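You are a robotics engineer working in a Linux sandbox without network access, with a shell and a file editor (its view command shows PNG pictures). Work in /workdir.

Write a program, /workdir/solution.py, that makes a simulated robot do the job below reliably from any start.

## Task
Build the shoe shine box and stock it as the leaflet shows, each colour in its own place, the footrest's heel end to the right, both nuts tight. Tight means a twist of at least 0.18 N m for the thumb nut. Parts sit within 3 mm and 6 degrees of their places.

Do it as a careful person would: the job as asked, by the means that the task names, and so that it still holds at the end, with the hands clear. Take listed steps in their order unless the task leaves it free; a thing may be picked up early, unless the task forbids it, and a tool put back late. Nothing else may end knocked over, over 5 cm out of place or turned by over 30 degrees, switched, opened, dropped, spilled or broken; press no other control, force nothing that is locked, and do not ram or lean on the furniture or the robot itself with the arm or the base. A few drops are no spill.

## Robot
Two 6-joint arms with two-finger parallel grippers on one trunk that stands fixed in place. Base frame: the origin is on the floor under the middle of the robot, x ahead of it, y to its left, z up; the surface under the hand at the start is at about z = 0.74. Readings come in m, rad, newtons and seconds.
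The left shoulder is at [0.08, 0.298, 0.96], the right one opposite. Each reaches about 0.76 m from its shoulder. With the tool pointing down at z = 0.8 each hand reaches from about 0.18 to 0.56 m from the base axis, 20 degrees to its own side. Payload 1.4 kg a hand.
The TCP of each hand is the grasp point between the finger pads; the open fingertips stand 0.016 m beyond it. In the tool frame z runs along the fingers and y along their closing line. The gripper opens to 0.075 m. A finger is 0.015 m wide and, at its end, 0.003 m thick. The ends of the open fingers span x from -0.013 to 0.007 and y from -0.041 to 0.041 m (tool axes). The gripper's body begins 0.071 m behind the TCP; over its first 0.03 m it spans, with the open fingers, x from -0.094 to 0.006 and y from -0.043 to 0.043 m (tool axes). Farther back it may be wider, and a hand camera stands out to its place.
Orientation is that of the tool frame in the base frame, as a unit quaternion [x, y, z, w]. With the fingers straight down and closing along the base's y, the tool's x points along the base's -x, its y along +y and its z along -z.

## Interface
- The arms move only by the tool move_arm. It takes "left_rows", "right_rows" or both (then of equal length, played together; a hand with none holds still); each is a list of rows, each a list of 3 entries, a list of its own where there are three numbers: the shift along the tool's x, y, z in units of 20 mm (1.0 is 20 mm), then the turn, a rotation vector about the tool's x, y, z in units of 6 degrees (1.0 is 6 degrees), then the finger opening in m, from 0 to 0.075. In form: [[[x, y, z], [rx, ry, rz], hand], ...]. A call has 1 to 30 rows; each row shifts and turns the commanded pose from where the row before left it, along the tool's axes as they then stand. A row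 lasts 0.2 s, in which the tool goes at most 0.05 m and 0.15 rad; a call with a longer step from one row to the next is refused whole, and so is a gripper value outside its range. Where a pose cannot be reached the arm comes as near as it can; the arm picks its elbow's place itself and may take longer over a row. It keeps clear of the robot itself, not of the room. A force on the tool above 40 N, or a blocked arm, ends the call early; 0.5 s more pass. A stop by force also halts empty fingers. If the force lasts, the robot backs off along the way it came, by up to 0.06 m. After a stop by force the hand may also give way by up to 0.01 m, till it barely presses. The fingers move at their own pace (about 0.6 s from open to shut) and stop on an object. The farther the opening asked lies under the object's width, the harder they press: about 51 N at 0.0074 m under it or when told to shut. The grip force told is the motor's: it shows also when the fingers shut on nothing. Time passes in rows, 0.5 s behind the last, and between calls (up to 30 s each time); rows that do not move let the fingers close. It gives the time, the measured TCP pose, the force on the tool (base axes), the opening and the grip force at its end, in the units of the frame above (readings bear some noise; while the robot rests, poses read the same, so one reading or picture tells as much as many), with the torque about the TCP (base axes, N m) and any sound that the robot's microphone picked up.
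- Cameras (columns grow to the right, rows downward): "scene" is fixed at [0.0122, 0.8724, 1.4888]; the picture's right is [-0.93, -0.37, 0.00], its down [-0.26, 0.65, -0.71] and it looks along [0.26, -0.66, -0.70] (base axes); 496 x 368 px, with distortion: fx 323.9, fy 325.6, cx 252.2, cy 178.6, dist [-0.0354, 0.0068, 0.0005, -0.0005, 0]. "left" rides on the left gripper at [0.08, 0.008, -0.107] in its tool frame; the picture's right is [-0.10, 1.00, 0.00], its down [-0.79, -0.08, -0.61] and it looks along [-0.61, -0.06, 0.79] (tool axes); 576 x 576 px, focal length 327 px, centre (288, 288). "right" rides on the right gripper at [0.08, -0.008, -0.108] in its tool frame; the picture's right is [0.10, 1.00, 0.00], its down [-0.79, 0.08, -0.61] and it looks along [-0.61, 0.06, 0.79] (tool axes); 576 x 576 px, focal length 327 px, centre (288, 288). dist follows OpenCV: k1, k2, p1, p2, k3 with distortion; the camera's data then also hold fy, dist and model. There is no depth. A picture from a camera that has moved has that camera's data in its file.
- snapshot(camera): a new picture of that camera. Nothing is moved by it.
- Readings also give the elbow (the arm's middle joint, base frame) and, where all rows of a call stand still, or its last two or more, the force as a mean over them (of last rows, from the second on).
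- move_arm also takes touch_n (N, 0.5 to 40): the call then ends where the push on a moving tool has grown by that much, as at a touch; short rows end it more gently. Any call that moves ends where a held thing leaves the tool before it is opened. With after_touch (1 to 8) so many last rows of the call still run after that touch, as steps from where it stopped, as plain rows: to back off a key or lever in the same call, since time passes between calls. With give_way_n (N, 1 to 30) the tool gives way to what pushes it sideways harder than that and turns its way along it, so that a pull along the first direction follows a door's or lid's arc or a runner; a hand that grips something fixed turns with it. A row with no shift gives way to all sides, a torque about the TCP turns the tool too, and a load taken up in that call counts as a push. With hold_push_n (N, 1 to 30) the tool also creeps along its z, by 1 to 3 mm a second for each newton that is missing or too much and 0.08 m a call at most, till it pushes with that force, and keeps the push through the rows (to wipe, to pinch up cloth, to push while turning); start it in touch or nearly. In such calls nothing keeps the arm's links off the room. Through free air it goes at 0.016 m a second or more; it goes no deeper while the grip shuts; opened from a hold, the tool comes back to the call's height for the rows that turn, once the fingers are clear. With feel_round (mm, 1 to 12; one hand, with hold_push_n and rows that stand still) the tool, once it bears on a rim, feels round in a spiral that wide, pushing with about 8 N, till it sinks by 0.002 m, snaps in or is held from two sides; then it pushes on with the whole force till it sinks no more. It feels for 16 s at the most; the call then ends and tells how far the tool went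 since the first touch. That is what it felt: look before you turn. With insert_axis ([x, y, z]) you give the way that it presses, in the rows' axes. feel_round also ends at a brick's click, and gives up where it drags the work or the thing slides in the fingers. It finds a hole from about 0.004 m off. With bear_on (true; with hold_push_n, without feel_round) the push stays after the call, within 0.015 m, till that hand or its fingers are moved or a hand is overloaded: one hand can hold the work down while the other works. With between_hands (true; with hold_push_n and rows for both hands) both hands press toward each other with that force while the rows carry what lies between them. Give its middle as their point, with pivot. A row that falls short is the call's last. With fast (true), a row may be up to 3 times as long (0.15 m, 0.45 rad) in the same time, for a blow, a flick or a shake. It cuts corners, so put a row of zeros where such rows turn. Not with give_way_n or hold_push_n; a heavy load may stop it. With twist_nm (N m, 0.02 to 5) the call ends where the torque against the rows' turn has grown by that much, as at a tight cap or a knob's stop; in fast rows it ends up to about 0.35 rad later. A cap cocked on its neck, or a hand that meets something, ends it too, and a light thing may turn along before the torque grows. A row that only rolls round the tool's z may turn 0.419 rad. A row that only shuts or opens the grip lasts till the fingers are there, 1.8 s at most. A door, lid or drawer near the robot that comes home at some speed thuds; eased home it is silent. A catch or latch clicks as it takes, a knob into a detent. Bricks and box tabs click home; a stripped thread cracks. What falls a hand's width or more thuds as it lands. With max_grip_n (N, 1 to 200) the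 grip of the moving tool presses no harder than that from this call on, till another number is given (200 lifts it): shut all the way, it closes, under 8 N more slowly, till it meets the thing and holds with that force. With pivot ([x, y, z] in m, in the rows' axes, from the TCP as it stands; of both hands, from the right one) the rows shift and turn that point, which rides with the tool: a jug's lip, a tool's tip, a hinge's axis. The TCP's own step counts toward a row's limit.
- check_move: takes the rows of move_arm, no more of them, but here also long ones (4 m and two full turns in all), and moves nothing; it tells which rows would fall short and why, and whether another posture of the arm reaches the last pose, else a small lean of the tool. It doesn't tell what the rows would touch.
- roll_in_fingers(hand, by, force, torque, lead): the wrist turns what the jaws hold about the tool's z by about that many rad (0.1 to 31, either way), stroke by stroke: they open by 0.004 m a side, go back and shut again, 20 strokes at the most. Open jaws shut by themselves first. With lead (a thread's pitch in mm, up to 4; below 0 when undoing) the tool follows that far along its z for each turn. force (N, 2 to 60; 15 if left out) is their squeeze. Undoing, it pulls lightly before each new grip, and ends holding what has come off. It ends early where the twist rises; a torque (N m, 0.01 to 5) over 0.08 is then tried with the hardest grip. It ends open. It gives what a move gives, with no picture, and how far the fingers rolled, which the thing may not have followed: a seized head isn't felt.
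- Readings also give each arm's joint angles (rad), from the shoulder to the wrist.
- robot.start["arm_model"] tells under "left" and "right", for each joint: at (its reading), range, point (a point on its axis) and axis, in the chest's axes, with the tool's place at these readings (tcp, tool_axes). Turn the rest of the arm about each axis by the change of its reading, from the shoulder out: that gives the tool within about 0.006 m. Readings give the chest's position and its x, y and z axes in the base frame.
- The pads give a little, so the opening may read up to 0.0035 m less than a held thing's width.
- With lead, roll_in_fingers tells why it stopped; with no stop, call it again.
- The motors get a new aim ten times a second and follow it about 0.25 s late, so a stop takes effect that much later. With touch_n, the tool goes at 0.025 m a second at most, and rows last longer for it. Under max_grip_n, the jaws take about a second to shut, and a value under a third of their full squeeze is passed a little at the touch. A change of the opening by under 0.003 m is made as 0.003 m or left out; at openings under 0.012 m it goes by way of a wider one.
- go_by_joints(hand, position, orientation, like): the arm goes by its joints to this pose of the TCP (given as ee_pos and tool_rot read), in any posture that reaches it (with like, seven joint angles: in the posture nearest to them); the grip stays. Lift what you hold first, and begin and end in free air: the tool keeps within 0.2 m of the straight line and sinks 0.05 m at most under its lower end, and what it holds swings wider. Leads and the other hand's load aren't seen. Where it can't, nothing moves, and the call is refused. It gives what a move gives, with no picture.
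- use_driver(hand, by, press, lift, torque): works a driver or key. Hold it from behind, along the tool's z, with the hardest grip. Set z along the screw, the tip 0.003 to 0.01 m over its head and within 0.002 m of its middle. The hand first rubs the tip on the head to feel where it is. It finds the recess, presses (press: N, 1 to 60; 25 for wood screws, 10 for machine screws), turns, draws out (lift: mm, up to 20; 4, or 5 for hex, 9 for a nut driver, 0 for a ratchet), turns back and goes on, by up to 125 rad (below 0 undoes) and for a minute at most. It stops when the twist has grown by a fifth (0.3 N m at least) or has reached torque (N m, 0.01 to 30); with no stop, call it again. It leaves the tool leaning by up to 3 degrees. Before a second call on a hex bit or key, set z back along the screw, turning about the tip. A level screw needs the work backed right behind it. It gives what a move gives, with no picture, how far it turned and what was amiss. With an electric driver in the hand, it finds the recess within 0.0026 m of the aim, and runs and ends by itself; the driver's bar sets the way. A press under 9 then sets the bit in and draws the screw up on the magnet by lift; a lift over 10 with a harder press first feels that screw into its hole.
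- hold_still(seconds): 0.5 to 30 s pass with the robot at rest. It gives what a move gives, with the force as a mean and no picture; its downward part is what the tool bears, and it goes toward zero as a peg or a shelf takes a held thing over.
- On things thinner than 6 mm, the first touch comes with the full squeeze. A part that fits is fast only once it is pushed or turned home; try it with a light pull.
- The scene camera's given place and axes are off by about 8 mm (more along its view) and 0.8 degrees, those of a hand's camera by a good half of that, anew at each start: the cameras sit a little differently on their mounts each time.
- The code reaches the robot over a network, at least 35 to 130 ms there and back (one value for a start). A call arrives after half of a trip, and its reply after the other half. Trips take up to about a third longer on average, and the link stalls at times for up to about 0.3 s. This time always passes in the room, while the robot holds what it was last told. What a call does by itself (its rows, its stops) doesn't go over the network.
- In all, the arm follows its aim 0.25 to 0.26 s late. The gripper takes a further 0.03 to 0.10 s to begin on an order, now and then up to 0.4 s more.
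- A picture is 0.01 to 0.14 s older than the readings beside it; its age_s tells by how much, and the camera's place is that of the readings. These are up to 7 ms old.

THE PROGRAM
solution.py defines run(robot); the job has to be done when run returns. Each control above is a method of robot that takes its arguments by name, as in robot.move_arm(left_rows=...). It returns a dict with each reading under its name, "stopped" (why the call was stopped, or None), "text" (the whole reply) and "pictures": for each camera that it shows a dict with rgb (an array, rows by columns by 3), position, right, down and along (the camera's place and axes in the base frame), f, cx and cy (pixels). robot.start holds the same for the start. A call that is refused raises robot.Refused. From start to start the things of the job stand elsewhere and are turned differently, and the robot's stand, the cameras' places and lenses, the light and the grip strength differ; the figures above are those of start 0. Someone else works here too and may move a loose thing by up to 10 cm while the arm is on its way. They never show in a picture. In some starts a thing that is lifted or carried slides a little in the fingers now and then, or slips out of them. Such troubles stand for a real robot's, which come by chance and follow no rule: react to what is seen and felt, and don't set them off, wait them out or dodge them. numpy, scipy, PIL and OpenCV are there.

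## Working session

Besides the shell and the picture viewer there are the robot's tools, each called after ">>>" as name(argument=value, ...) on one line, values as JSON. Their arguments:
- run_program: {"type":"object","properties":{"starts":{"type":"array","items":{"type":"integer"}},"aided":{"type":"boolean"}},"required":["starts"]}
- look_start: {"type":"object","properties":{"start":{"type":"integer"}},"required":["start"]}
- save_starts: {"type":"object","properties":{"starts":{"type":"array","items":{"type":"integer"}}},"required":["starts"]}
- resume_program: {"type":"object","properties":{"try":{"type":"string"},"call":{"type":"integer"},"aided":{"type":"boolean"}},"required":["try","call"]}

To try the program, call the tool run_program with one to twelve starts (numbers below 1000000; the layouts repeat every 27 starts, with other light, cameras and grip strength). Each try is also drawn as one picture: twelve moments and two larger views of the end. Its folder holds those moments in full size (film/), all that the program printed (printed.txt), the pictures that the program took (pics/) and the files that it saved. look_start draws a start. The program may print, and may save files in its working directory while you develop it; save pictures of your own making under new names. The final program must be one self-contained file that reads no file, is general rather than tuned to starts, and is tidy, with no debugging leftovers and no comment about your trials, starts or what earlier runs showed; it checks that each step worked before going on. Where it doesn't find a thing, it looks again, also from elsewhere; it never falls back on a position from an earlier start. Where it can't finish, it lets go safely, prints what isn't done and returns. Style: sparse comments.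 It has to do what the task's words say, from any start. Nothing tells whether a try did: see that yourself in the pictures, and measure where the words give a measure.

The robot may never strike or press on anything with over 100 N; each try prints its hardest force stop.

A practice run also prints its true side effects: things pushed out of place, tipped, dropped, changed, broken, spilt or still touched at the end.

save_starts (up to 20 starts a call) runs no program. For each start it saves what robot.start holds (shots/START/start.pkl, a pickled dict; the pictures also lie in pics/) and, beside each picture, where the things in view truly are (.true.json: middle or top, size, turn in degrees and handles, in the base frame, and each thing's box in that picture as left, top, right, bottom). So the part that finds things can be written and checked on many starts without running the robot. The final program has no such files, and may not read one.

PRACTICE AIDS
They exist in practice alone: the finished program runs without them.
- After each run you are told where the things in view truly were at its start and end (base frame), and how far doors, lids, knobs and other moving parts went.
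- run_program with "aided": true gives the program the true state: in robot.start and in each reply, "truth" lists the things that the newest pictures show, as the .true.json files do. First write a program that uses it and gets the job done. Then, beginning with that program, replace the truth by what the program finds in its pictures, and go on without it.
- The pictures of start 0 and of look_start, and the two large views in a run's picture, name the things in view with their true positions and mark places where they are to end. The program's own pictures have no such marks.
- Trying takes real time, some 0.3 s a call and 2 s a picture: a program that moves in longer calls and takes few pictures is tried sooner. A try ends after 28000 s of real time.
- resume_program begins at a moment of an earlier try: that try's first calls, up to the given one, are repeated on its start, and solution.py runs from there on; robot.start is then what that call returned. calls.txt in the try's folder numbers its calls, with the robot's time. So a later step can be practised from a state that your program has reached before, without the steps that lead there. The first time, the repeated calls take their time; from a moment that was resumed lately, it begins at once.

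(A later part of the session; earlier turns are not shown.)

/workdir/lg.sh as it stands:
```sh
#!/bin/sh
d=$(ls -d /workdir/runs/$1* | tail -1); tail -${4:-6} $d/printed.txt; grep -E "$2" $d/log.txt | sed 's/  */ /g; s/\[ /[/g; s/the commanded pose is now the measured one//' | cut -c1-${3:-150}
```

>>> run_program(starts=[1,2,4])

```text
start 1: the program ran to its end; ended at 1533 s after 654 calls; force stops 0; side effects: none; picture: runs/021_start1/film.png
truly, at the start (base frame, m): shine box middle [0.479, 0.06, 0.76], turned -105.0 degrees; long divider middle [0.484, 0.488, 0.761], turned 176.0 degrees; short divider middle [0.406, 0.449, 0.761], turned -94.0 degrees; upright middle [0.507, 0.391, 0.814], turned -94.0 degrees; short divider middle [0.556, 0.438, 0.761], turned -94.0 degrees; upright middle [0.575, 0.41, 0.812], turned -94.0 degrees; footrest middle [0.472, 0.314, 0.767], turned -4.0 degrees; cream jar middle [0.344, -0.312, 0.767], turned -134.0 degrees; cream jar middle [0.273, -0.168, 0.767], turned 38.0 degrees; cream jar middle [0.339, -0.382, 0.767], turned -84.0 degrees; cream jar middle [0.349, -0.243, 0.767], turned -59.0 degrees; dauber middle [0.276, -0.322, 0.785], turned 86.0 degrees; dauber middle [0.348, -0.148, 0.783], turned -17.0 degrees; shine brush middle [0.435, -0.284, 0.768], turned -4.0 degrees; shine brush middle [0.429, -0.372, 0.768], turned -4.0 degrees; shine brush middle [0.441, -0.196, 0.768], turned -4.0 degrees
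truly, at the end (base frame, m): shine box middle [0.391, 0.045, 0.76], turned -87.0 degrees; long divider middle [0.421, 0.046, 0.765], turned 93.0 degrees; short divider middle [0.424, 0.002, 0.765], turned -87.0 degrees; short divider middle [0.419, 0.091, 0.765], turned 93.0 degrees; upright middle [0.384, 0.198, 0.82], turned 92.0 degrees; footrest middle [0.391, 0.046, 0.875], turned -87.0 degrees; cream jar middle [0.344, -0.312, 0.767], turned -134.0 degrees; cream jar middle [0.273, -0.168, 0.767], turned 38.0 degrees; cream jar middle [0.339, -0.382, 0.767], turned -84.0 degrees; cream jar middle [0.349, -0.243, 0.767], turned -59.0 degrees; dauber middle [0.276, -0.322, 0.785], turned 86.0 degrees; shine brush middle [0.435, -0.284, 0.768], turned -4.0 degrees; shine brush middle [0.429, -0.372, 0.768], turned -4.0 degrees; shine brush middle [0.441, -0.196, 0.768], turned -4.0 degrees; lace box middle [0.544, -0.292, 0.776], turned -4.0 degrees; wipes box middle [0.55, -0.204, 0.776], turned -4.0 degrees
drops [('long divider', 0), ('short divider', 0), ('upright', 0), ('upright', 0.5), ('footrest', 0), ('nut', 0), ('nut', 0.6)]
The box is built and stocked, and both nuts are tight.
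654 calls 2582s

start 2: the program ran to its end; ended at 1580 s after 841 calls; force stops 0; side effects: none; picture: runs/021_start2/film.png
truly, at the start (base frame, m): shine box middle [0.516, 0.12, 0.76], turned 170.0 degrees; long divider middle [0.537, 0.518, 0.761], turned -177.0 degrees; short divider middle [0.464, 0.469, 0.761], turned -87.0 degrees; upright middle [0.572, 0.425, 0.814], turned -87.0 degrees; short divider middle [0.614, 0.477, 0.761], turned -87.0 degrees; upright middle [0.657, 0.43, 0.814], turned -87.0 degrees; footrest middle [0.547, 0.343, 0.767], turned 3.0 degrees; cream jar middle [0.44, -0.305, 0.767], turned -133.0 degrees; cream jar middle [0.447, -0.165, 0.767], turned -108.0 degrees; cream jar middle [0.436, -0.375, 0.767], turned -83.0 degrees; cream jar middle [0.443, -0.235, 0.767], turned -58.0 degrees; dauber middle [0.372, -0.316, 0.785], turned 87.0 degrees; dauber middle [0.384, -0.12, 0.779], turned -102.0 degrees; shine brush middle [0.53, -0.275, 0.768], turned -3.0 degrees; shine brush middle [0.526, -0.362, 0.768], turned -3.0 degrees; shine brush middle [0.541, -0.16, 0.768], turned -3.0 degrees
truly, at the end (base frame, m): shine box middle [0.464, 0.054, 0.76], turned -89.0 degrees; long divider middle [0.493, 0.054, 0.765], turned 91.0 degrees; short divider middle [0.494, 0.01, 0.765], turned -89.0 degrees; upright middle [0.572, 0.424, 0.814], turned -87.0 degrees; short divider middle [0.492, 0.099, 0.765], turned -89.0 degrees; upright middle [0.657, 0.429, 0.814], turned -87.0 degrees; footrest middle [0.547, 0.343, 0.767], turned 3.0 degrees; cream jar middle [0.4, 0.128, 0.785], turned -100.0 degrees; cream jar middle [0.401, 0.078, 0.785], turned 148.0 degrees; cream jar middle [0.402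, 0.028, 0.785], turned -170.0 degrees; cream jar middle [0.403, -0.022, 0.785], turned 3.0 degrees; dauber middle [0.398, 0.171, 0.791], turned -160.0 degrees; dauber middle [0.403, -0.067, 0.791], turned -42.0 degrees; shine brush middle [0.461, 0.142, 0.773], turned 91.0 degrees; shine brush middle [0.464, 0.055, 0.773], turned 91.0 degrees; shine brush middle [0.465, -0.035, 0.773], turned 92.0 degrees
drops [('black brush', 0), ('blue carton', 0.4), ('flask', 0), ('black jar', 0), ('oxblood jar', 0.5), ('black dauber', 0), ('natural dauber', 0.7)]
The box is built and stocked, and both nuts are tight.
841 calls 2556s

start 4: the program ran to its end; ended at 401 s after 234 calls; force stops 0; side effects: none; picture: runs/021_start4/film.png
truly, at the start (base frame, m): shine box middle [0.567, 0.048, 0.76], turned -86.0 degrees; long divider middle [0.512, 0.472, 0.761], turned 179.0 degrees; short divider middle [0.436, 0.428, 0.761], turned -91.0 degrees; upright middle [0.54, 0.377, 0.814], turned -91.0 degrees; short divider middle [0.586, 0.426, 0.761], turned -91.0 degrees; upright middle [0.625, 0.375, 0.814], turned -91.0 degrees; footrest middle [0.509, 0.297, 0.767], turned -1.0 degrees; cream jar middle [0.428, -0.324, 0.767], turned -131.0 degrees; cream jar middle [0.443, -0.186, 0.767], turned -8.0 degrees; cream jar middle [0.426, -0.394, 0.767], turned -81.0 degrees; cream jar middle [0.429, -0.254, 0.767], turned -56.0 degrees; dauber middle [0.36, -0.338, 0.785], turned 89.0 degrees; dauber middle [0.375, -0.173, 0.783], turned 108.0 degrees; shine brush middle [0.517, -0.291, 0.768], turned -1.0 degrees; shine brush middle [0.516, -0.379, 0.768], turned -1.0 degrees; shine brush middle [0.574, -0.215, 0.768], turned 1.0 degrees
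truly, at the end (base frame, m): shine box middle [0.435, 0.043, 0.76], turned -89.0 degrees; long divider middle [0.558, 0.092, 0.756], turned -91.0 degrees; short divider middle [0.436, 0.428, 0.761], turned -91.0 degrees; upright middle [0.54, 0.377, 0.814], turned -91.0 degrees; short divider middle [0.586, 0.426, 0.761], turned -91.0 degrees; upright middle [0.625, 0.375, 0.814], turned -91.0 degrees; footrest middle [0.509, 0.297, 0.767], turned -1.0 degrees; cream jar middle [0.428, -0.324, 0.767], turned -131.0 degrees; cream jar middle [0.443, -0.186, 0.767], turned -8.0 degrees; cream jar middle [0.426, -0.394, 0.767], turned -81.0 degrees; cream jar middle [0.429, -0.254, 0.767], turned -56.0 degrees; dauber middle [0.36, -0.338, 0.785], turned 89.0 degrees; dauber middle [0.375, -0.173, 0.783], turned 108.0 degrees; shine brush middle [0.517, -0.291, 0.768], turned -1.0 degrees; shine brush middle [0.516, -0.379, 0.768], turned -1.0 degrees; shine brush middle [0.574, -0.215, 0.768], turned 1.0 degrees
drops []
FAIL fitting the long divider failed again and again
Stopped: fitting the long divider failed again and again.
Not done: long divider, short divider, short divider, black brush, brown brush, natural brush, blue carton, flask, green carton, black jar, brown jar, oxblood jar, neutral jar, black dauber, natural dauber, upright, upright, footrest, nut, nut.
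234 calls 675s
```

```bash
cd /workdir; ls runs | tail -5; ./lg.sh 021_start4 "PLAN|TROUBLE|REFIT|RESULT|own|low|tried|wriggled|down|seen|said" 170 1 | head -120
```

```text
020_start18
020_start3
021_start1
021_start2
021_start4
234 calls 675s
[37] find brown brush 0.55 q 0.64 n 395 tint 0.80 m 0.54 [521.5 -375.7 746.3] [0. 0. 1.] 0.7
[37] find brown brush 0.47 q 0.24 n 383 tint 0.71 m 0.18 [525.1 -374.8 745.4] [-0. -0. 1.] 37.7
[37] find brown brush 0.46 q 0.23 n 353 tint 0.70 m 0.17 [524.7 -371.5 744.8] [0. -0. 1.] 126.3
[37] find brown brush 0.41 q 0.37 n 392 tint 0.51 m 0.21 [535.5 -389.7 746.1] [0. -0. 1.] 90.4
[37] find brown brush 0.41 q 0.28 n 383 tint 0.62 m 0.18 [506.8 -378.2 746.6] [0. -0. 1.] 91.1
[37] find brown brush 0.38 q 0.24 n 381 tint 0.71 m 0.17 [517.7 -364. 747.4] [-0. -0. 1.] 19.9
[37] find brown jar 0.28 q 0.71 n 489 tint 0.59 m 0.42 [448.8 -180.2 745.1] [-0. -0. 1.] -0.3
[37] find brown jar 0.23 q 0.50 n 373 tint 0.59 m 0.29 [730.9 131.5 742.5] [-0. -0. 1.] -0.4
[37] find brown jar 0.22 q 0.54 n 430 tint 0.40 m 0.24 [721.5 220.6 745.7] [0. 0. 1.] -0.3
[37] find brown jar 0.22 q 0.67 n 489 tint 0.59 m 0.39 [448.7 -181. 745.2] [-0. 0. 1.] -0.3
[48] PLAN long divider 2.1 left [-1. 0. 22.9] 5.0 7.0 (0, 0) False False
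[58] own [0.8 1.2 38.4 6.1 -4.5 0.1]
[59] said move_arm right hand out of reach, approached as far as the arm can: row 14 (row 14: the arm would meet the other arm; short by 0.018 m and 0.035 rad) | the righ
[60] TROUBLE fitting the long divider the right arm was stopped: it fell short
[63] PLAN long divider 2.3 left [-1.4 -0.1 22.6] 4.3 7.2 (0, 0) False False
[67] own [-1.4 -0.6 38.2 1.8 -0.2 -0.5]
[68] said move_arm right hand out of reach, approached as far as the arm can: row 1 (row 1: the arm would meet the other arm; short by 0.006 m and 0.017 rad)
[69] TROUBLE fitting the long divider the right arm was stopped: it fell short
[72] PLAN long divider 2.3 left [-1.3 -0.1 22.6] 4.3 7.2 (0, 0) [480. 240. 740.] False
[79] PLAN long divider 2.1 left [0. 0. 23.] 5.0 0.0 (0, 0) False False
[90] own [-0.8 0.9 39.2 5.6 -2.6 0.7]
[91] said move_arm right hand out of reach, approached as far as the arm can: row 13 (row 13: the arm would meet the other arm; short by 0.004 m and 0.0 rad) | the right 
[92] said go_by_joints the right forearm leant on something, up to 4 N
[92] TROUBLE fitting the long divider the right arm was stopped: it fell short
[95] PLAN long divider 2.3 left [0.3 0. 24. ] 4.3 0.6 (0, 0) False False
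[99] own [-1.5 0.3 36.8 1.1 -0.1 1.4]
[100] said move_arm right hand out of reach, approached as far as the arm can: row 1 (row 1: the arm would meet the other arm; short by 0.008 m and 0.017 rad)
[101] TROUBLE fitting the long divider the right arm was stopped: it fell short
[104] PLAN long divider 2.3 left [0.5 0. 23.9] 4.3 0.7 (0, 0) False False
[108] own [-0.7 0.5 38.5 1. -0.5 0.4]
[109] said move_arm right hand out of reach, approached as far as the arm can: row 1 (row 1: the arm would meet the other arm; short by 0.007 m and 0.017 rad)
[110] TROUBLE fitting the long divider the right arm was stopped: it fell short
[113] PLAN long divider 2.1 left [0.6 0.1 23.8] 4.3 0.7 (0, 0) [560. 100. 740.] False
[121] PLAN long divider 2.0 left [0. 0. 23.] 5.0 0.0 (0, 0) False False
[133] own [-0.9 -0.1 33. -3.8 2.9 2.1]
[134] said move_arm right hand out of reach, approached as far as the arm can: row 13 (row 13: the arm would meet the other arm; short by 0.005 m and 0.017 rad) | the rig
[135] TROUBLE fitting the long divider the right arm was stopped: it fell short
[138] PLAN long divider 2.3 left [-0.2 -0.1 25.3] 4.3 0.1 (0, 0) False False
[142] own [-0.8 1. 36.5 1.5 0.7 2.7]
[143] said move_arm right hand out of reach, approached as far as the arm can: row 1 (row 1: the arm would meet the other arm; short by 0.008 m and 0.017 rad) | the right
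[144] said go_by_joints the right forearm leant on something, up to 7 N
[144] TROUBLE fitting the long divider the right arm was stopped: it fell short
[147] PLAN long divider 2.3 left [-0.1 -0.1 25.2] 4.3 0.2 (0, 0) False False
[151] own [0.7 1.3 41.2 4.4 -3.2 0.1]
[152] said move_arm right hand out of reach, approached as far as the arm can: row 1 (row 1: the arm would meet the other arm; short by 0.008 m and 0.017 rad) | the right
[153] said go_by_joints the right forearm leant on something, up to 5 N
[153] TROUBLE fitting the long divider the right arm was stopped: it fell short
[156] PLAN long divider 2.1 left [-0. -0.1 25.2] 4.3 0.2 (0, 0) [560. 100. 740.] False
[164] PLAN long divider 2.0 left [0. 0. 23.] 5.0 0.0 (0, 0) False False
[176] own [1.2 0.1 38.6 0.5 -2.4 -2.2]
[177] said move_arm right hand out of reach, approached as far as the arm can: row 13 (row 13: the arm would meet the other arm; short by 0.006 m and 0.017 rad) | the rig
[178] TROUBLE fitting the long divider the right arm was stopped: it fell short
[181] PLAN long divider 2.2 left [0. -0.1 21. ] 4.3 0.3 (0, 0) False False
[185] own [-0.2 -0.1 38.3 1.1 0.8 -0.6]
[186] said move_arm right hand out of reach, approached as far as the arm can: row 1 (row 1: the arm would meet the other arm; short by 0.008 m and 0.017 rad) | the right
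[187] TROUBLE fitting the long divider the right arm was stopped: it fell short
[190] PLAN long divider 2.2 left [0.1 -0.1 20.9] 4.3 0.4 (0, 0) False False
[194] own [0.2 -0.2 35.3 0.3 -1.3 1.4]
[195] said move_arm right hand out of reach, approached as far as the arm can: row 1 (row 1: the arm would meet the other arm; short by 0.008 m and 0.017 rad)
[196] TROUBLE fitting the long divider the right arm was stopped: it fell short
[199] PLAN long divider 2.0 left [0.2 -0.1 20.9] 4.3 0.4 (0, 0) [560. 100. 740.] False
[207] PLAN long divider 2.0 left [0. 0. 23.] 5.0 0.0 (0, 0) False False
[219] own [-0.4 -0.7 36.2 -1.2 1.3 -2.5]
[220] said move_arm right hand out of reach, approached as far as the arm can: row 13 (row 13: the arm would meet the other arm; short by 0.007 m and 0.017 rad) | the rig
[221] said go_by_joints the right forearm leant on something, up to 5 N
[221] TROUBLE fitting the long divider the right arm was stopped: it fell short
[224] PLAN long divider 2.1 left [-0.3 -0.1 23.1] 4.3 0.2 (0, 0) [560. 100. 740.] False
```

```bash
cd /workdir; wc -l src/*.py; cat src/i_job.py
```

```text
   261 src/a_geom.py
   235 src/b_parts.py
   151 src/c_arm.py
   363 src/d_vision.py
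   125 src/e_motion.py
   409 src/f_world.py
   352 src/g_plan.py
   276 src/h_job.py
   353 src/i_job.py
    11 src/z_run.py
  2536 total


# ---------------------------------------------------------------- the job

# The leaflet's steps as (part, x, y, z, yaw, height of the rim that it passes), in the box's frame; in mm and degrees.
STEPS = ([('long divider', 0, 30, 9, 0, 40)] + [('short divider', x, 30, 9, 90, 40) for x in (44.5, -44.5)]
         + [(f'{colour} brush', x, -0.25, 9, 0, 40) for colour, x in (('black', -89.05), ('brown', 0), ('natural', 89.05))]
         + [(name, x, 60.25, 9, 0, 40) for name, x in (('blue carton', -89.05), ('flask', 0), ('green carton', 89.05))]
         + [(f'{colour} jar', x, -63.1, 22, 0, 40) for colour, x in (('black', -75.1), ('brown', -25), ('oxblood', 25), ('neutral', 75.1))]
         + [('black dauber', -119.15, -63.1, 12, 0, 40), ('natural dauber', 119.15, -63.1, 12, 0, 40)]
         + [('upright', x, 0, 11, 0, 40) for x in (153.2, -153.2)] + [('footrest', 0, 0, 122, 0, 148.8)]
         + [('nut', x, 0, 141, 0, 148.8) for x in (-153.3, 153.3)])
STOCKED = 15
BOARD, PITCH, NUT_GAP = 0.134, 0.001, 0.038


def landings(part, depth):
    """How a part may come to rest over its seat: in it, or if it is a divider, with either end left on the rim."""
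    lean = depth / 2 / part.shape.hi[0]
    return np.array([np.eye(4)] + [frame(depth / 2 * EZ, turn(EY * lean * k)) for k in (1, -1) if part.kind in DIVIDERS])


class Job(Handler):
    def error(self, part, goal):
        """Where the part is, as a nudge from its goal; both are in the box's frame."""
        pose = inv(self.box.pose) @ part.pose
        d = offset(pose, goal)
        if part.folds == ROUND:
            d[3:] = cross(EZ, pose[:3, 2]) if pose[2, 2] > 0 else EX
        return d

    def sits(self, part, seat, play=0.0023):
        across, tilt = (play, 4) if part.kind in LOOSE else (0.005, 5)
        up = 0.01 if part.kind == 'nut' else 0.0026 if part.kind in DIVIDERS else 0.005
        errors = [np.abs(self.error(part, goal)) for goal in seat @ part.twins[:2]]
        return any(norm(d[:2]) < across and d[2] < up and d[3:].max() < tilt * DEG for d in errors)

    def wriggle(self, arm, tool):
        """Circle wider and wider round the pose, bearing lightly on the rim."""
        ring = [shifted(tool, (0.0015 + 0.00016 * a) * turn(EZ * a)[:, 0]) for a in np.linspace(0, 8 * math.pi, 49)]
        self.slide(arm, *ring, tool, pace=0.0044, learn=False)

    def feel_in(self, arm):
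        arm.anchor()
        rows = [[[0, 0, 0], [0, 0, 0], arm.opening]] * 3
        self.call('move_arm', **{arm.name + '_rows': rows}, hold_push_n=5, feel_round=3, insert_axis=(-arm.pose[2, :3]).tolist())
        arm.anchor()

    def mates(self, part, goal):
        """The fitted parts on which this one is to sit; they have some play."""
        kinds = {'footrest': ['upright'], 'nut': ['footrest', 'upright']}.get(part.kind, [])
        mates = [p for kind in kinds for p in self.parts if p.kind == kind and p.seat is not None and p.seat[0, 3] * goal[0, 3] >= 0]
        for mate in mates:
            self.put(mate, self.box.pose @ mate.seat, spread(0.2, 0.3, 0.55, 0.6) if mate.kind == 'upright' else spread(1.3, 0.3, 0.2, 0.5), self.box)
        return mates

    def alight(self, part, goal, height, tolerance, beyond):
        """Inch the wrist till the part is in line, then lower it past the height by the shoulder alone."""
        arm, scale = part.holder, np.array([1, 1, 0 if part.folds == ROUND else 0.7 * part.shape.hi[:2].max()])
        lift, low, before = 0.005, 0.0015, np.zeros(3)
        for left in range(10, -1, -1):
            d, J = self.error(part, goal), np.kron(np.eye(2), self.box.pose[:3, :3].T) @ arm.rates(part.pose[:3, 3])
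            above, fall = d[2] - height, J[:, 1] / J[2, 1]
            miss, A = (d - fall * above)[[0, 1, 5]] * scale, (J - np.outer(fall, J[2]))[[0, 1, 5], 3:] * scale[:, None]
            step = -np.linalg.solve(A.T @ A + 1e-4 * np.eye(3), A.T @ miss)
            step *= np.abs(step) * np.linalg.norm(A, axis=0) > tolerance * (1.5 - 0.07 * left)
            log('  inch', miss * 1e3, above * 1e3, step * 1e3)
            stuck = norm(before) > 0.0015 and norm(miss - before) < 0.3 * norm(before)
            low, before = min(above + 0.002, 0.006) if stuck else low, np.zeros(3)
            if left and (norm(miss) > 0.005 or not low < above < low + 0.0085):
                lift = np.clip(lift + 0.5 * (low + 0.0035 - above), 0.003, 0.014)
                self.slide(arm, self.box.pose @ raised(goal, height + lift) @ inv(part.local), learn=False)
            elif left and step.any():
                before = miss
                self.go(arm, [arm.angles + np.r_[0, 0, 0, np.clip(step, -0.015, 0.015)]], 0.02, learn=False)
            else:
                break
        self.go(arm, [arm.angles - np.eye(6)[1] * max(above + beyond, 0) / J[2, 1]], 0.004, learn=False)

    def put_in(self, part, seat, depth):
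        """Lower the held part by depth into its seat in the box, and let go."""
        arm, loose, goal = part.holder, part.kind in LOOSE, seat

        def error():
            return self.error(part, goal)

        def on_rim():
            return depth - 0.003 < error()[2] < depth + 0.005

        def tool(height):
            return self.box.pose @ raised(goal, height) @ inv(part.local)

        def hover():
            return self.lifted(arm, arm.solve(tool(depth + 0.005))[0], 0.024)

        self.travel(arm, hover())
        for attempt in range(5):
            mates = self.mates(part, seat)
            if self.observe(arm, mates) is False:
                self.seek_box()
                raise Trouble('the box had moved')
            if arm.solve(np.array([tool(0), tool(depth)]))[1].min() < 0.01:
                raise Trouble(f'the {part.name} cannot be put in as it is held')
            self.slide(arm, tool(depth + 0.005))
            self.observe(arm, mates)
            if attempt or part.kind in DIVIDERS:
                log('own', error() * 1e3)
                self.look_across(part, mates)
            if part.kind == 'nut':
                goal = frame(apply(mates[-1].local, STUD) - depth * EZ, seat[:3, :3])
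            log('low', error() * 1e3, *[apply(m.local, STUD) * 1e3 for m in mates if m.kind == 'upright'])
            self.alight(part, goal, depth, 0.0012 if loose else 0.00035, 0.007)
            log('tried', error() * 1e3, arm.force)
            if not loose and (on_rim() or part.kind in DIVIDERS + ('footrest',)):
                self.wriggle(arm, tool(depth - 0.007))
                log('wriggled', error() * 1e3, arm.force)
            if on_rim() and part.kind in ('jar', 'dauber', 'upright', 'footrest'):
                self.feel_in(arm)
                log('felt', error() * 1e3, arm.force)
            if loose and error()[2] < depth - 0.003:
                self.slide(arm, tool(0.005), pace=0.008, learn=False)
                self.observe(arm)
                if error()[2] < 0.01:
                    self.alight(part, goal, 0, 0.0007, 0.003)
            for sink in (0.004, 0.025):
                if 0.002 + 0.1 * sink < error()[2] < depth - 0.003:
                    self.slide(arm, tool(-sink), pace=0.008, learn=False)
                    log('down', error() * 1e3, arm.force)
            arm.anchor()
            self.loosen(self.box, spread(0.4, 0, 0, 0.15))
            self.loosen_in_hand(part, 1 if part.kind in DIVIDERS else 0.4)
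            self.observe(arm, mates, strained=True)
            log('seen', error() * 1e3)
            if error()[2] < (0.004 if loose else max(0.004, 0.4 * depth)) and norm(error()[:2]) < 0.004:
                return self.release(part, self.box, self.box.pose @ goal @ landings(part, depth))
            if part.kind == 'nut' and abs(error()[2] - depth) < 0.004:
                self.touch(part, mates[-1], STUD)
                log('touched', error() * 1e3)
            self.slide(arm, raised(arm.pose, max(0.008, depth + 0.005 - error()[2])), arm.tool_at(hover()), pace=0.012, learn=False)
        raise Trouble(f'the {part.name} does not go in')

    def next_leg(self, part, end, stops, direct):
        """The plan's next leg, with smaller margins if there is no other."""
        for self.daring in (False, True):
            leg = self.plan(part, end, stops, direct)
            self.daring = False
            if leg.arm:
                log('PLAN', part.name, leg.merit, leg.arm.name, leg.grasp[:3, 3] * 1e3, leg.width * 1e3, math.acos(-leg.grasp[2, 2]) / DEG, leg.skew, leg.spot is not None and leg.spot[:3, 3] * 1e3, leg.taker is not None)
                return leg
            log('PLAN none')
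        if not part.holder:
            self.lose(part)
        raise Trouble(f'the {part.name} cannot be reached')

    def set_aside(self, part):
        """Bring the part one leg nearer to a roomy spot; tells whether it is there."""
        if part.local is None:
            self.seek(part)
        spots = self.roomy_spots(part)
        leg = self.next_leg(part, spots[0], spots, False)
        if not part.holder:
            self.pick(part, leg)
        if leg.taker:
            return self.hand_over(part, leg)
        self.put_down(part, leg.spot @ leg.twin)
        return part.local is not None

    def advance(self, part, seat, depth, direct):
        """Bring the part one leg nearer to its seat; tells whether it is there."""
        if part.local is None:
            self.seek(part)
        if not part.holder:
            if self.sits(part, seat):
                self.put(part, part.pose, part.doubt(0.7, 0.7, 0.7, 0.7), self.box)
                part.seat = seat
                return True
            if norm(offset(self.box.pose, self.berth) * (1, 1, 0, 0, 0, 0.2)) > 0.03:
                return self.persist('moving the box', lambda _: self.move_box())
            if blocker := self.blocker(part, self.box.pose @ seat):
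                return self.persist(f'setting the {blocker.name} aside', lambda _: self.set_aside(blocker))
        x, stops = seat[0, 3], []
        if part.kind == 'upright' and x > 0 and part.parent is not self.box:
            stops = [flat(-x, 0, seat[2, 3])]
        if part.kind == 'nut' and part.pose[2, 3] < TABLE + 0.1:
            stops = [flat(u, 0, BOARD + 0.0078) for u in (0, -0.05)]
        leg = self.next_leg(part, self.box.pose @ seat, [self.box.pose @ stop for stop in stops], direct or not part.holder)
        if not part.holder:
            self.pick(part, leg)
        if leg.taker:
            self.hand_over(part, leg)
        elif leg.spot is None:
            self.put_in(part, seat @ leg.twin, depth)
            log('RESULT', part.name, part.local is not None and self.error(part, seat @ leg.twin) * 1e3)
        elif part.kind == 'upright' and leg.spot[2, 3] > TRAY + 0.003:
            self.put_in(part, stops[0] @ leg.twin, depth)
        else:
            self.put_down(part, leg.spot @ leg.twin)

    def persist(self, what, action, most=16):
        """Repeat an action till it tells that it is done, getting over troubles on the way."""
        troubles = 0
        for _ in range(most):
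            try:
                if action(troubles):
                    return
            except (Trouble, ValueError, self.robot.Refused):
                log('TROUBLE', what, excuse())
                troubles += 1
                self.regain()
        raise Lost(f'{what} failed again and again')

    def open_steps(self, count=len(STEPS)):
        steps = [(name, flat(x * MM, y * MM, z * MM, yaw * DEG), (rim - z) * MM) for name, x, y, z, yaw, rim in STEPS[:count]]
        return [step for step in steps if not any(np.array_equal(p.seat, step[1]) and (p.kind != 'nut' or p.tight) for p in self.parts)]

    def install(self, name, seat, depth):
        end = apply(self.box.pose, seat[:3, 3])
        part = min((p for p in self.parts if p.name == name and p.seat is None), key=lambda p: 9 if p.local is None else norm(p.pose[:3, 3] - end))
        self.persist(f'fitting the {name}', lambda troubles: self.advance(part, seat, depth, troubles % 3 < 2) and (name != 'nut' or self.tighten(part)))
        save(f's{CALLS[0]}', self)

    def stroke(self, nut):
        """The arm that turns the nut farthest in one go, and the poses of its tool on the way."""
        best, middle = (0, None, None), np.r_[nut.pose[:2, 3], TABLE + BOARD + 0.012]
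        bodies = [(t.shape, t.pose) for t in self.known(nut)] + [(make_trunk(), np.eye(4))]
        for arm, lean in itertools.product(self.arms, range(7)):
            base = frame(middle, turn(unit(cross(middle - arm.stand[:3, 3], EZ)) * lean * DEG))
            tools = np.array([base @ tool_down(0, 0, PAD, -yaw) for yaw in range(0, 720, 10)])
            angles, room = arm.solve(tools)
            fine = (np.minimum(room, arm.solve(raised(tools, 0.009))[1]) > 0.025) & (np.diff(angles[:, 5], prepend=-9) > 0)
            fine &= self.clearance(arm, angles, bodies, 0.026) > 0.0005
            free = self.clearance(arm, angles, bodies, NUT_GAP) > 0.001
            for k in np.flatnonzero(fine[:36] & free[:36]):
                n = np.cumprod(fine[k:k + 19]).sum()
                best = max(best, (n + 3 * free[k + n - 1] + room[k:k + n].min() - 0.3 * lean ** 2, arm, tools[k:k + n]), key=lambda b: b[0])
        if best[0] < 5:
            raise Trouble('the nut cannot be reached')
        return best[1:]

    def nut_height(self, arm, nut):
        """Look at the nut on its stud; tells how far it is above the footrest."""
        view, mates = self.picture(arm), self.mates(nut, nut.seat)
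        if self.track(view, self.box, 0.45, spread(2, 0, 0, 1)) is False:
            self.seek_box()
            raise Trouble('the box had moved')
        self.track(view, mates[0])
        hole = mates[0].pose @ flat(nut.seat[0, 3], 0, 0.012)
        self.put(nut, raised(hole, 0.003), spread(0.7, 4, 0.6, 0), self.box)
        if self.track(view, nut, 0.45) is False:
            self.lose(nut)
            raise Trouble('the nut is not on its stud')
        log('nut at', offset(nut.pose, hole) * 1e3)
        return nut.pose[2, 3] - hole[2, 3]

    def snug(self, arm, nut):
        """Turn on in small steps with a firm grip; tells whether the nut got tight."""
        arm.grip(0, max_grip_n=200)
        axis, start, lead, twists = frame(nut.pose[:3, 3]), arm.pose, arm.q + arm.bias - arm.angles, [0]
        for k in range(1, 14):
            angles, room = arm.solve(axis @ flat(0, 0, 0, -0.045 * k) @ inv(axis) @ start)
            if room < 0.01 or arm.send([angles + lead] * 3):
                break
            twists.append(arm.twist)
            log('snug', offset(arm.pose, start) * 1e3, (arm.aim - arm.q) * 1e3, arm.twist * 1e3, arm.force)
            if twists[-1] > 0.37 and sum(twists[-2:]) > 0.68:
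                return True
        return False

    def tighten(self, nut):
        arm, tools = self.stroke(nut)
        log('stroke', arm.name, len(tools), math.acos(-tools[0][2, 2]) / DEG)
        self.park(self.other(arm))
        before = nut.pose[:3, 3]
        self.travel(arm, self.lifted(arm, arm.solve(tools[0])[0], 0.035), NUT_GAP)
        height = self.nut_height(arm, nut)
        tools = frame((nut.pose[:3, 3] - before) * (1, 1, 0)) @ tools
        self.slide(arm, raised(tools[0], 0.018), tools[0], pace=0.012)
        for k in range(500 // len(tools)):
            arm.grip(0, max_grip_n=20)
            if abs(arm.gap - 0.026) > 0.004:
                raise Trouble('the nut was missed')
            stopped = arm.glide(arm.line(*raised(tools[1:], -0.003)), 0.044, learn=False, twist_nm=0.15)
            reached = min(range(len(tools)), key=lambda i: abs(offset(arm.pose, tools[i])[5]))
            height -= PITCH * reached / 36
            log('turned', k, reached, height * 1e3, arm.gap * 1e3, offset(arm.pose, tools[reached]) * 1e3, arm.twist * 1e3)
            if stopped and height > 0.003 and self.nut_height(arm, nut) > 0.004:
                # It binds above the footrest: ease it back rather than force the thread.
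                arm.glide(arm.line(*tools[reached::-1]), 0.03, learn=False)
            elif stopped and self.snug(arm, nut):
                arm.anchor()
                arm.grip(NUT_GAP)
                self.rise(arm, 0.035)
                log('TIGHT')
                nut.tight = self.nut_height(arm, nut) < 0.004
                return nut.tight
            elif stopped:
                arm.anchor()
            arm.grip(NUT_GAP)
            reached = min(range(len(tools)), key=lambda i: abs(offset(arm.pose, tools[i])[5]))
            self.slide(arm, *raised(tools[reached:0:-1], 0.009), tools[0], pace=0.044)
        raise Trouble('the nut does not get tight')

    def inspect(self):
        """Look the stock over, and mark what no longer sits in its place."""
        views, seated = [], [p for p in self.parts if p.seat is not None and p.kind in STOCK]
        for arm in self.arms:
            self.overlook(arm, patch(self.box.pose, *sorted((0.03 * arm.side, -0.14 * arm.side)), -0.08, 0.08, 0.04), views, 2, 0.22)
        if not self.track(views[-1], self.box, 0.45):
            return self.seek_box()
        for part in seated:
            self.loosen(part, part.doubt(1.5, 0.5, 0.5, 2))
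        self.revisit(views, lambda view: [self.box] + seated)
        for part in seated:
            match = Match(self.best_views(part, part.pose, views, 3), part.shape, part.pose, part.doubt(0.5, 0.5, 0.5, 0.5), self.screens(part))
            log('INSPECT', part.name, f'{match.quality:.2f} n {match.count:.0f}', min((self.error(part, part.seat @ t) for t in part.twins), key=norm) * 1e3)
            if match.quality < 0.35 and match.count > 30:
                self.lose(part)
            elif not self.sits(part, part.seat, 0.0026):
                part.seat = None
        return True

    def complete(self, count):
        """Do what is open of the first steps; tells whether a look afterwards finds them all done."""
        while steps := self.open_steps(count):
            self.install(*steps[0])
        return self.inspect() and not self.open_steps(count)

    def work(self):
        self.persist('looking round', lambda _: self.survey())
        self.persist('moving the box', lambda _: self.move_box())
        save('box', self)
        self.persist('stocking the box', lambda _: self.complete(STOCKED), 5)
        self.persist('fitting the footrest', lambda _: self.complete(len(STEPS)), 5)

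    def let_go(self, arm):
        """Lower what the hand holds till it touches something, and open the fingers."""
        path, gap = arm.line(raised(arm.pose, TABLE - arm.pose[2, 3])), arm.gap
        free = np.cumprod(self.clearance(arm, path, self.obstacles(arm)) > 0).sum()
        arm.glide(path[:free + 1], 0.012)
        arm.grip(gap + PICK_GAP)
        self.lose(arm.held)
        arm.glide(arm.line(arm.tool_at(self.lifted(arm, arm.angles, 0.06))), 0.015)

    def wind_up(self):
        """Put down what is still held, and take both hands clear."""
        for part in [arm.held for arm in self.arms if arm.held]:
            with suppress(Lost):
                self.persist('putting down', lambda _: not part.holder or self.set_aside(part), 4)
        for arm in self.arms:
            if arm.held:
                self.let_go(arm)
            with suppress(Lost):
                self.persist('drawing back', lambda _: self.park(arm) or True, 4)
```

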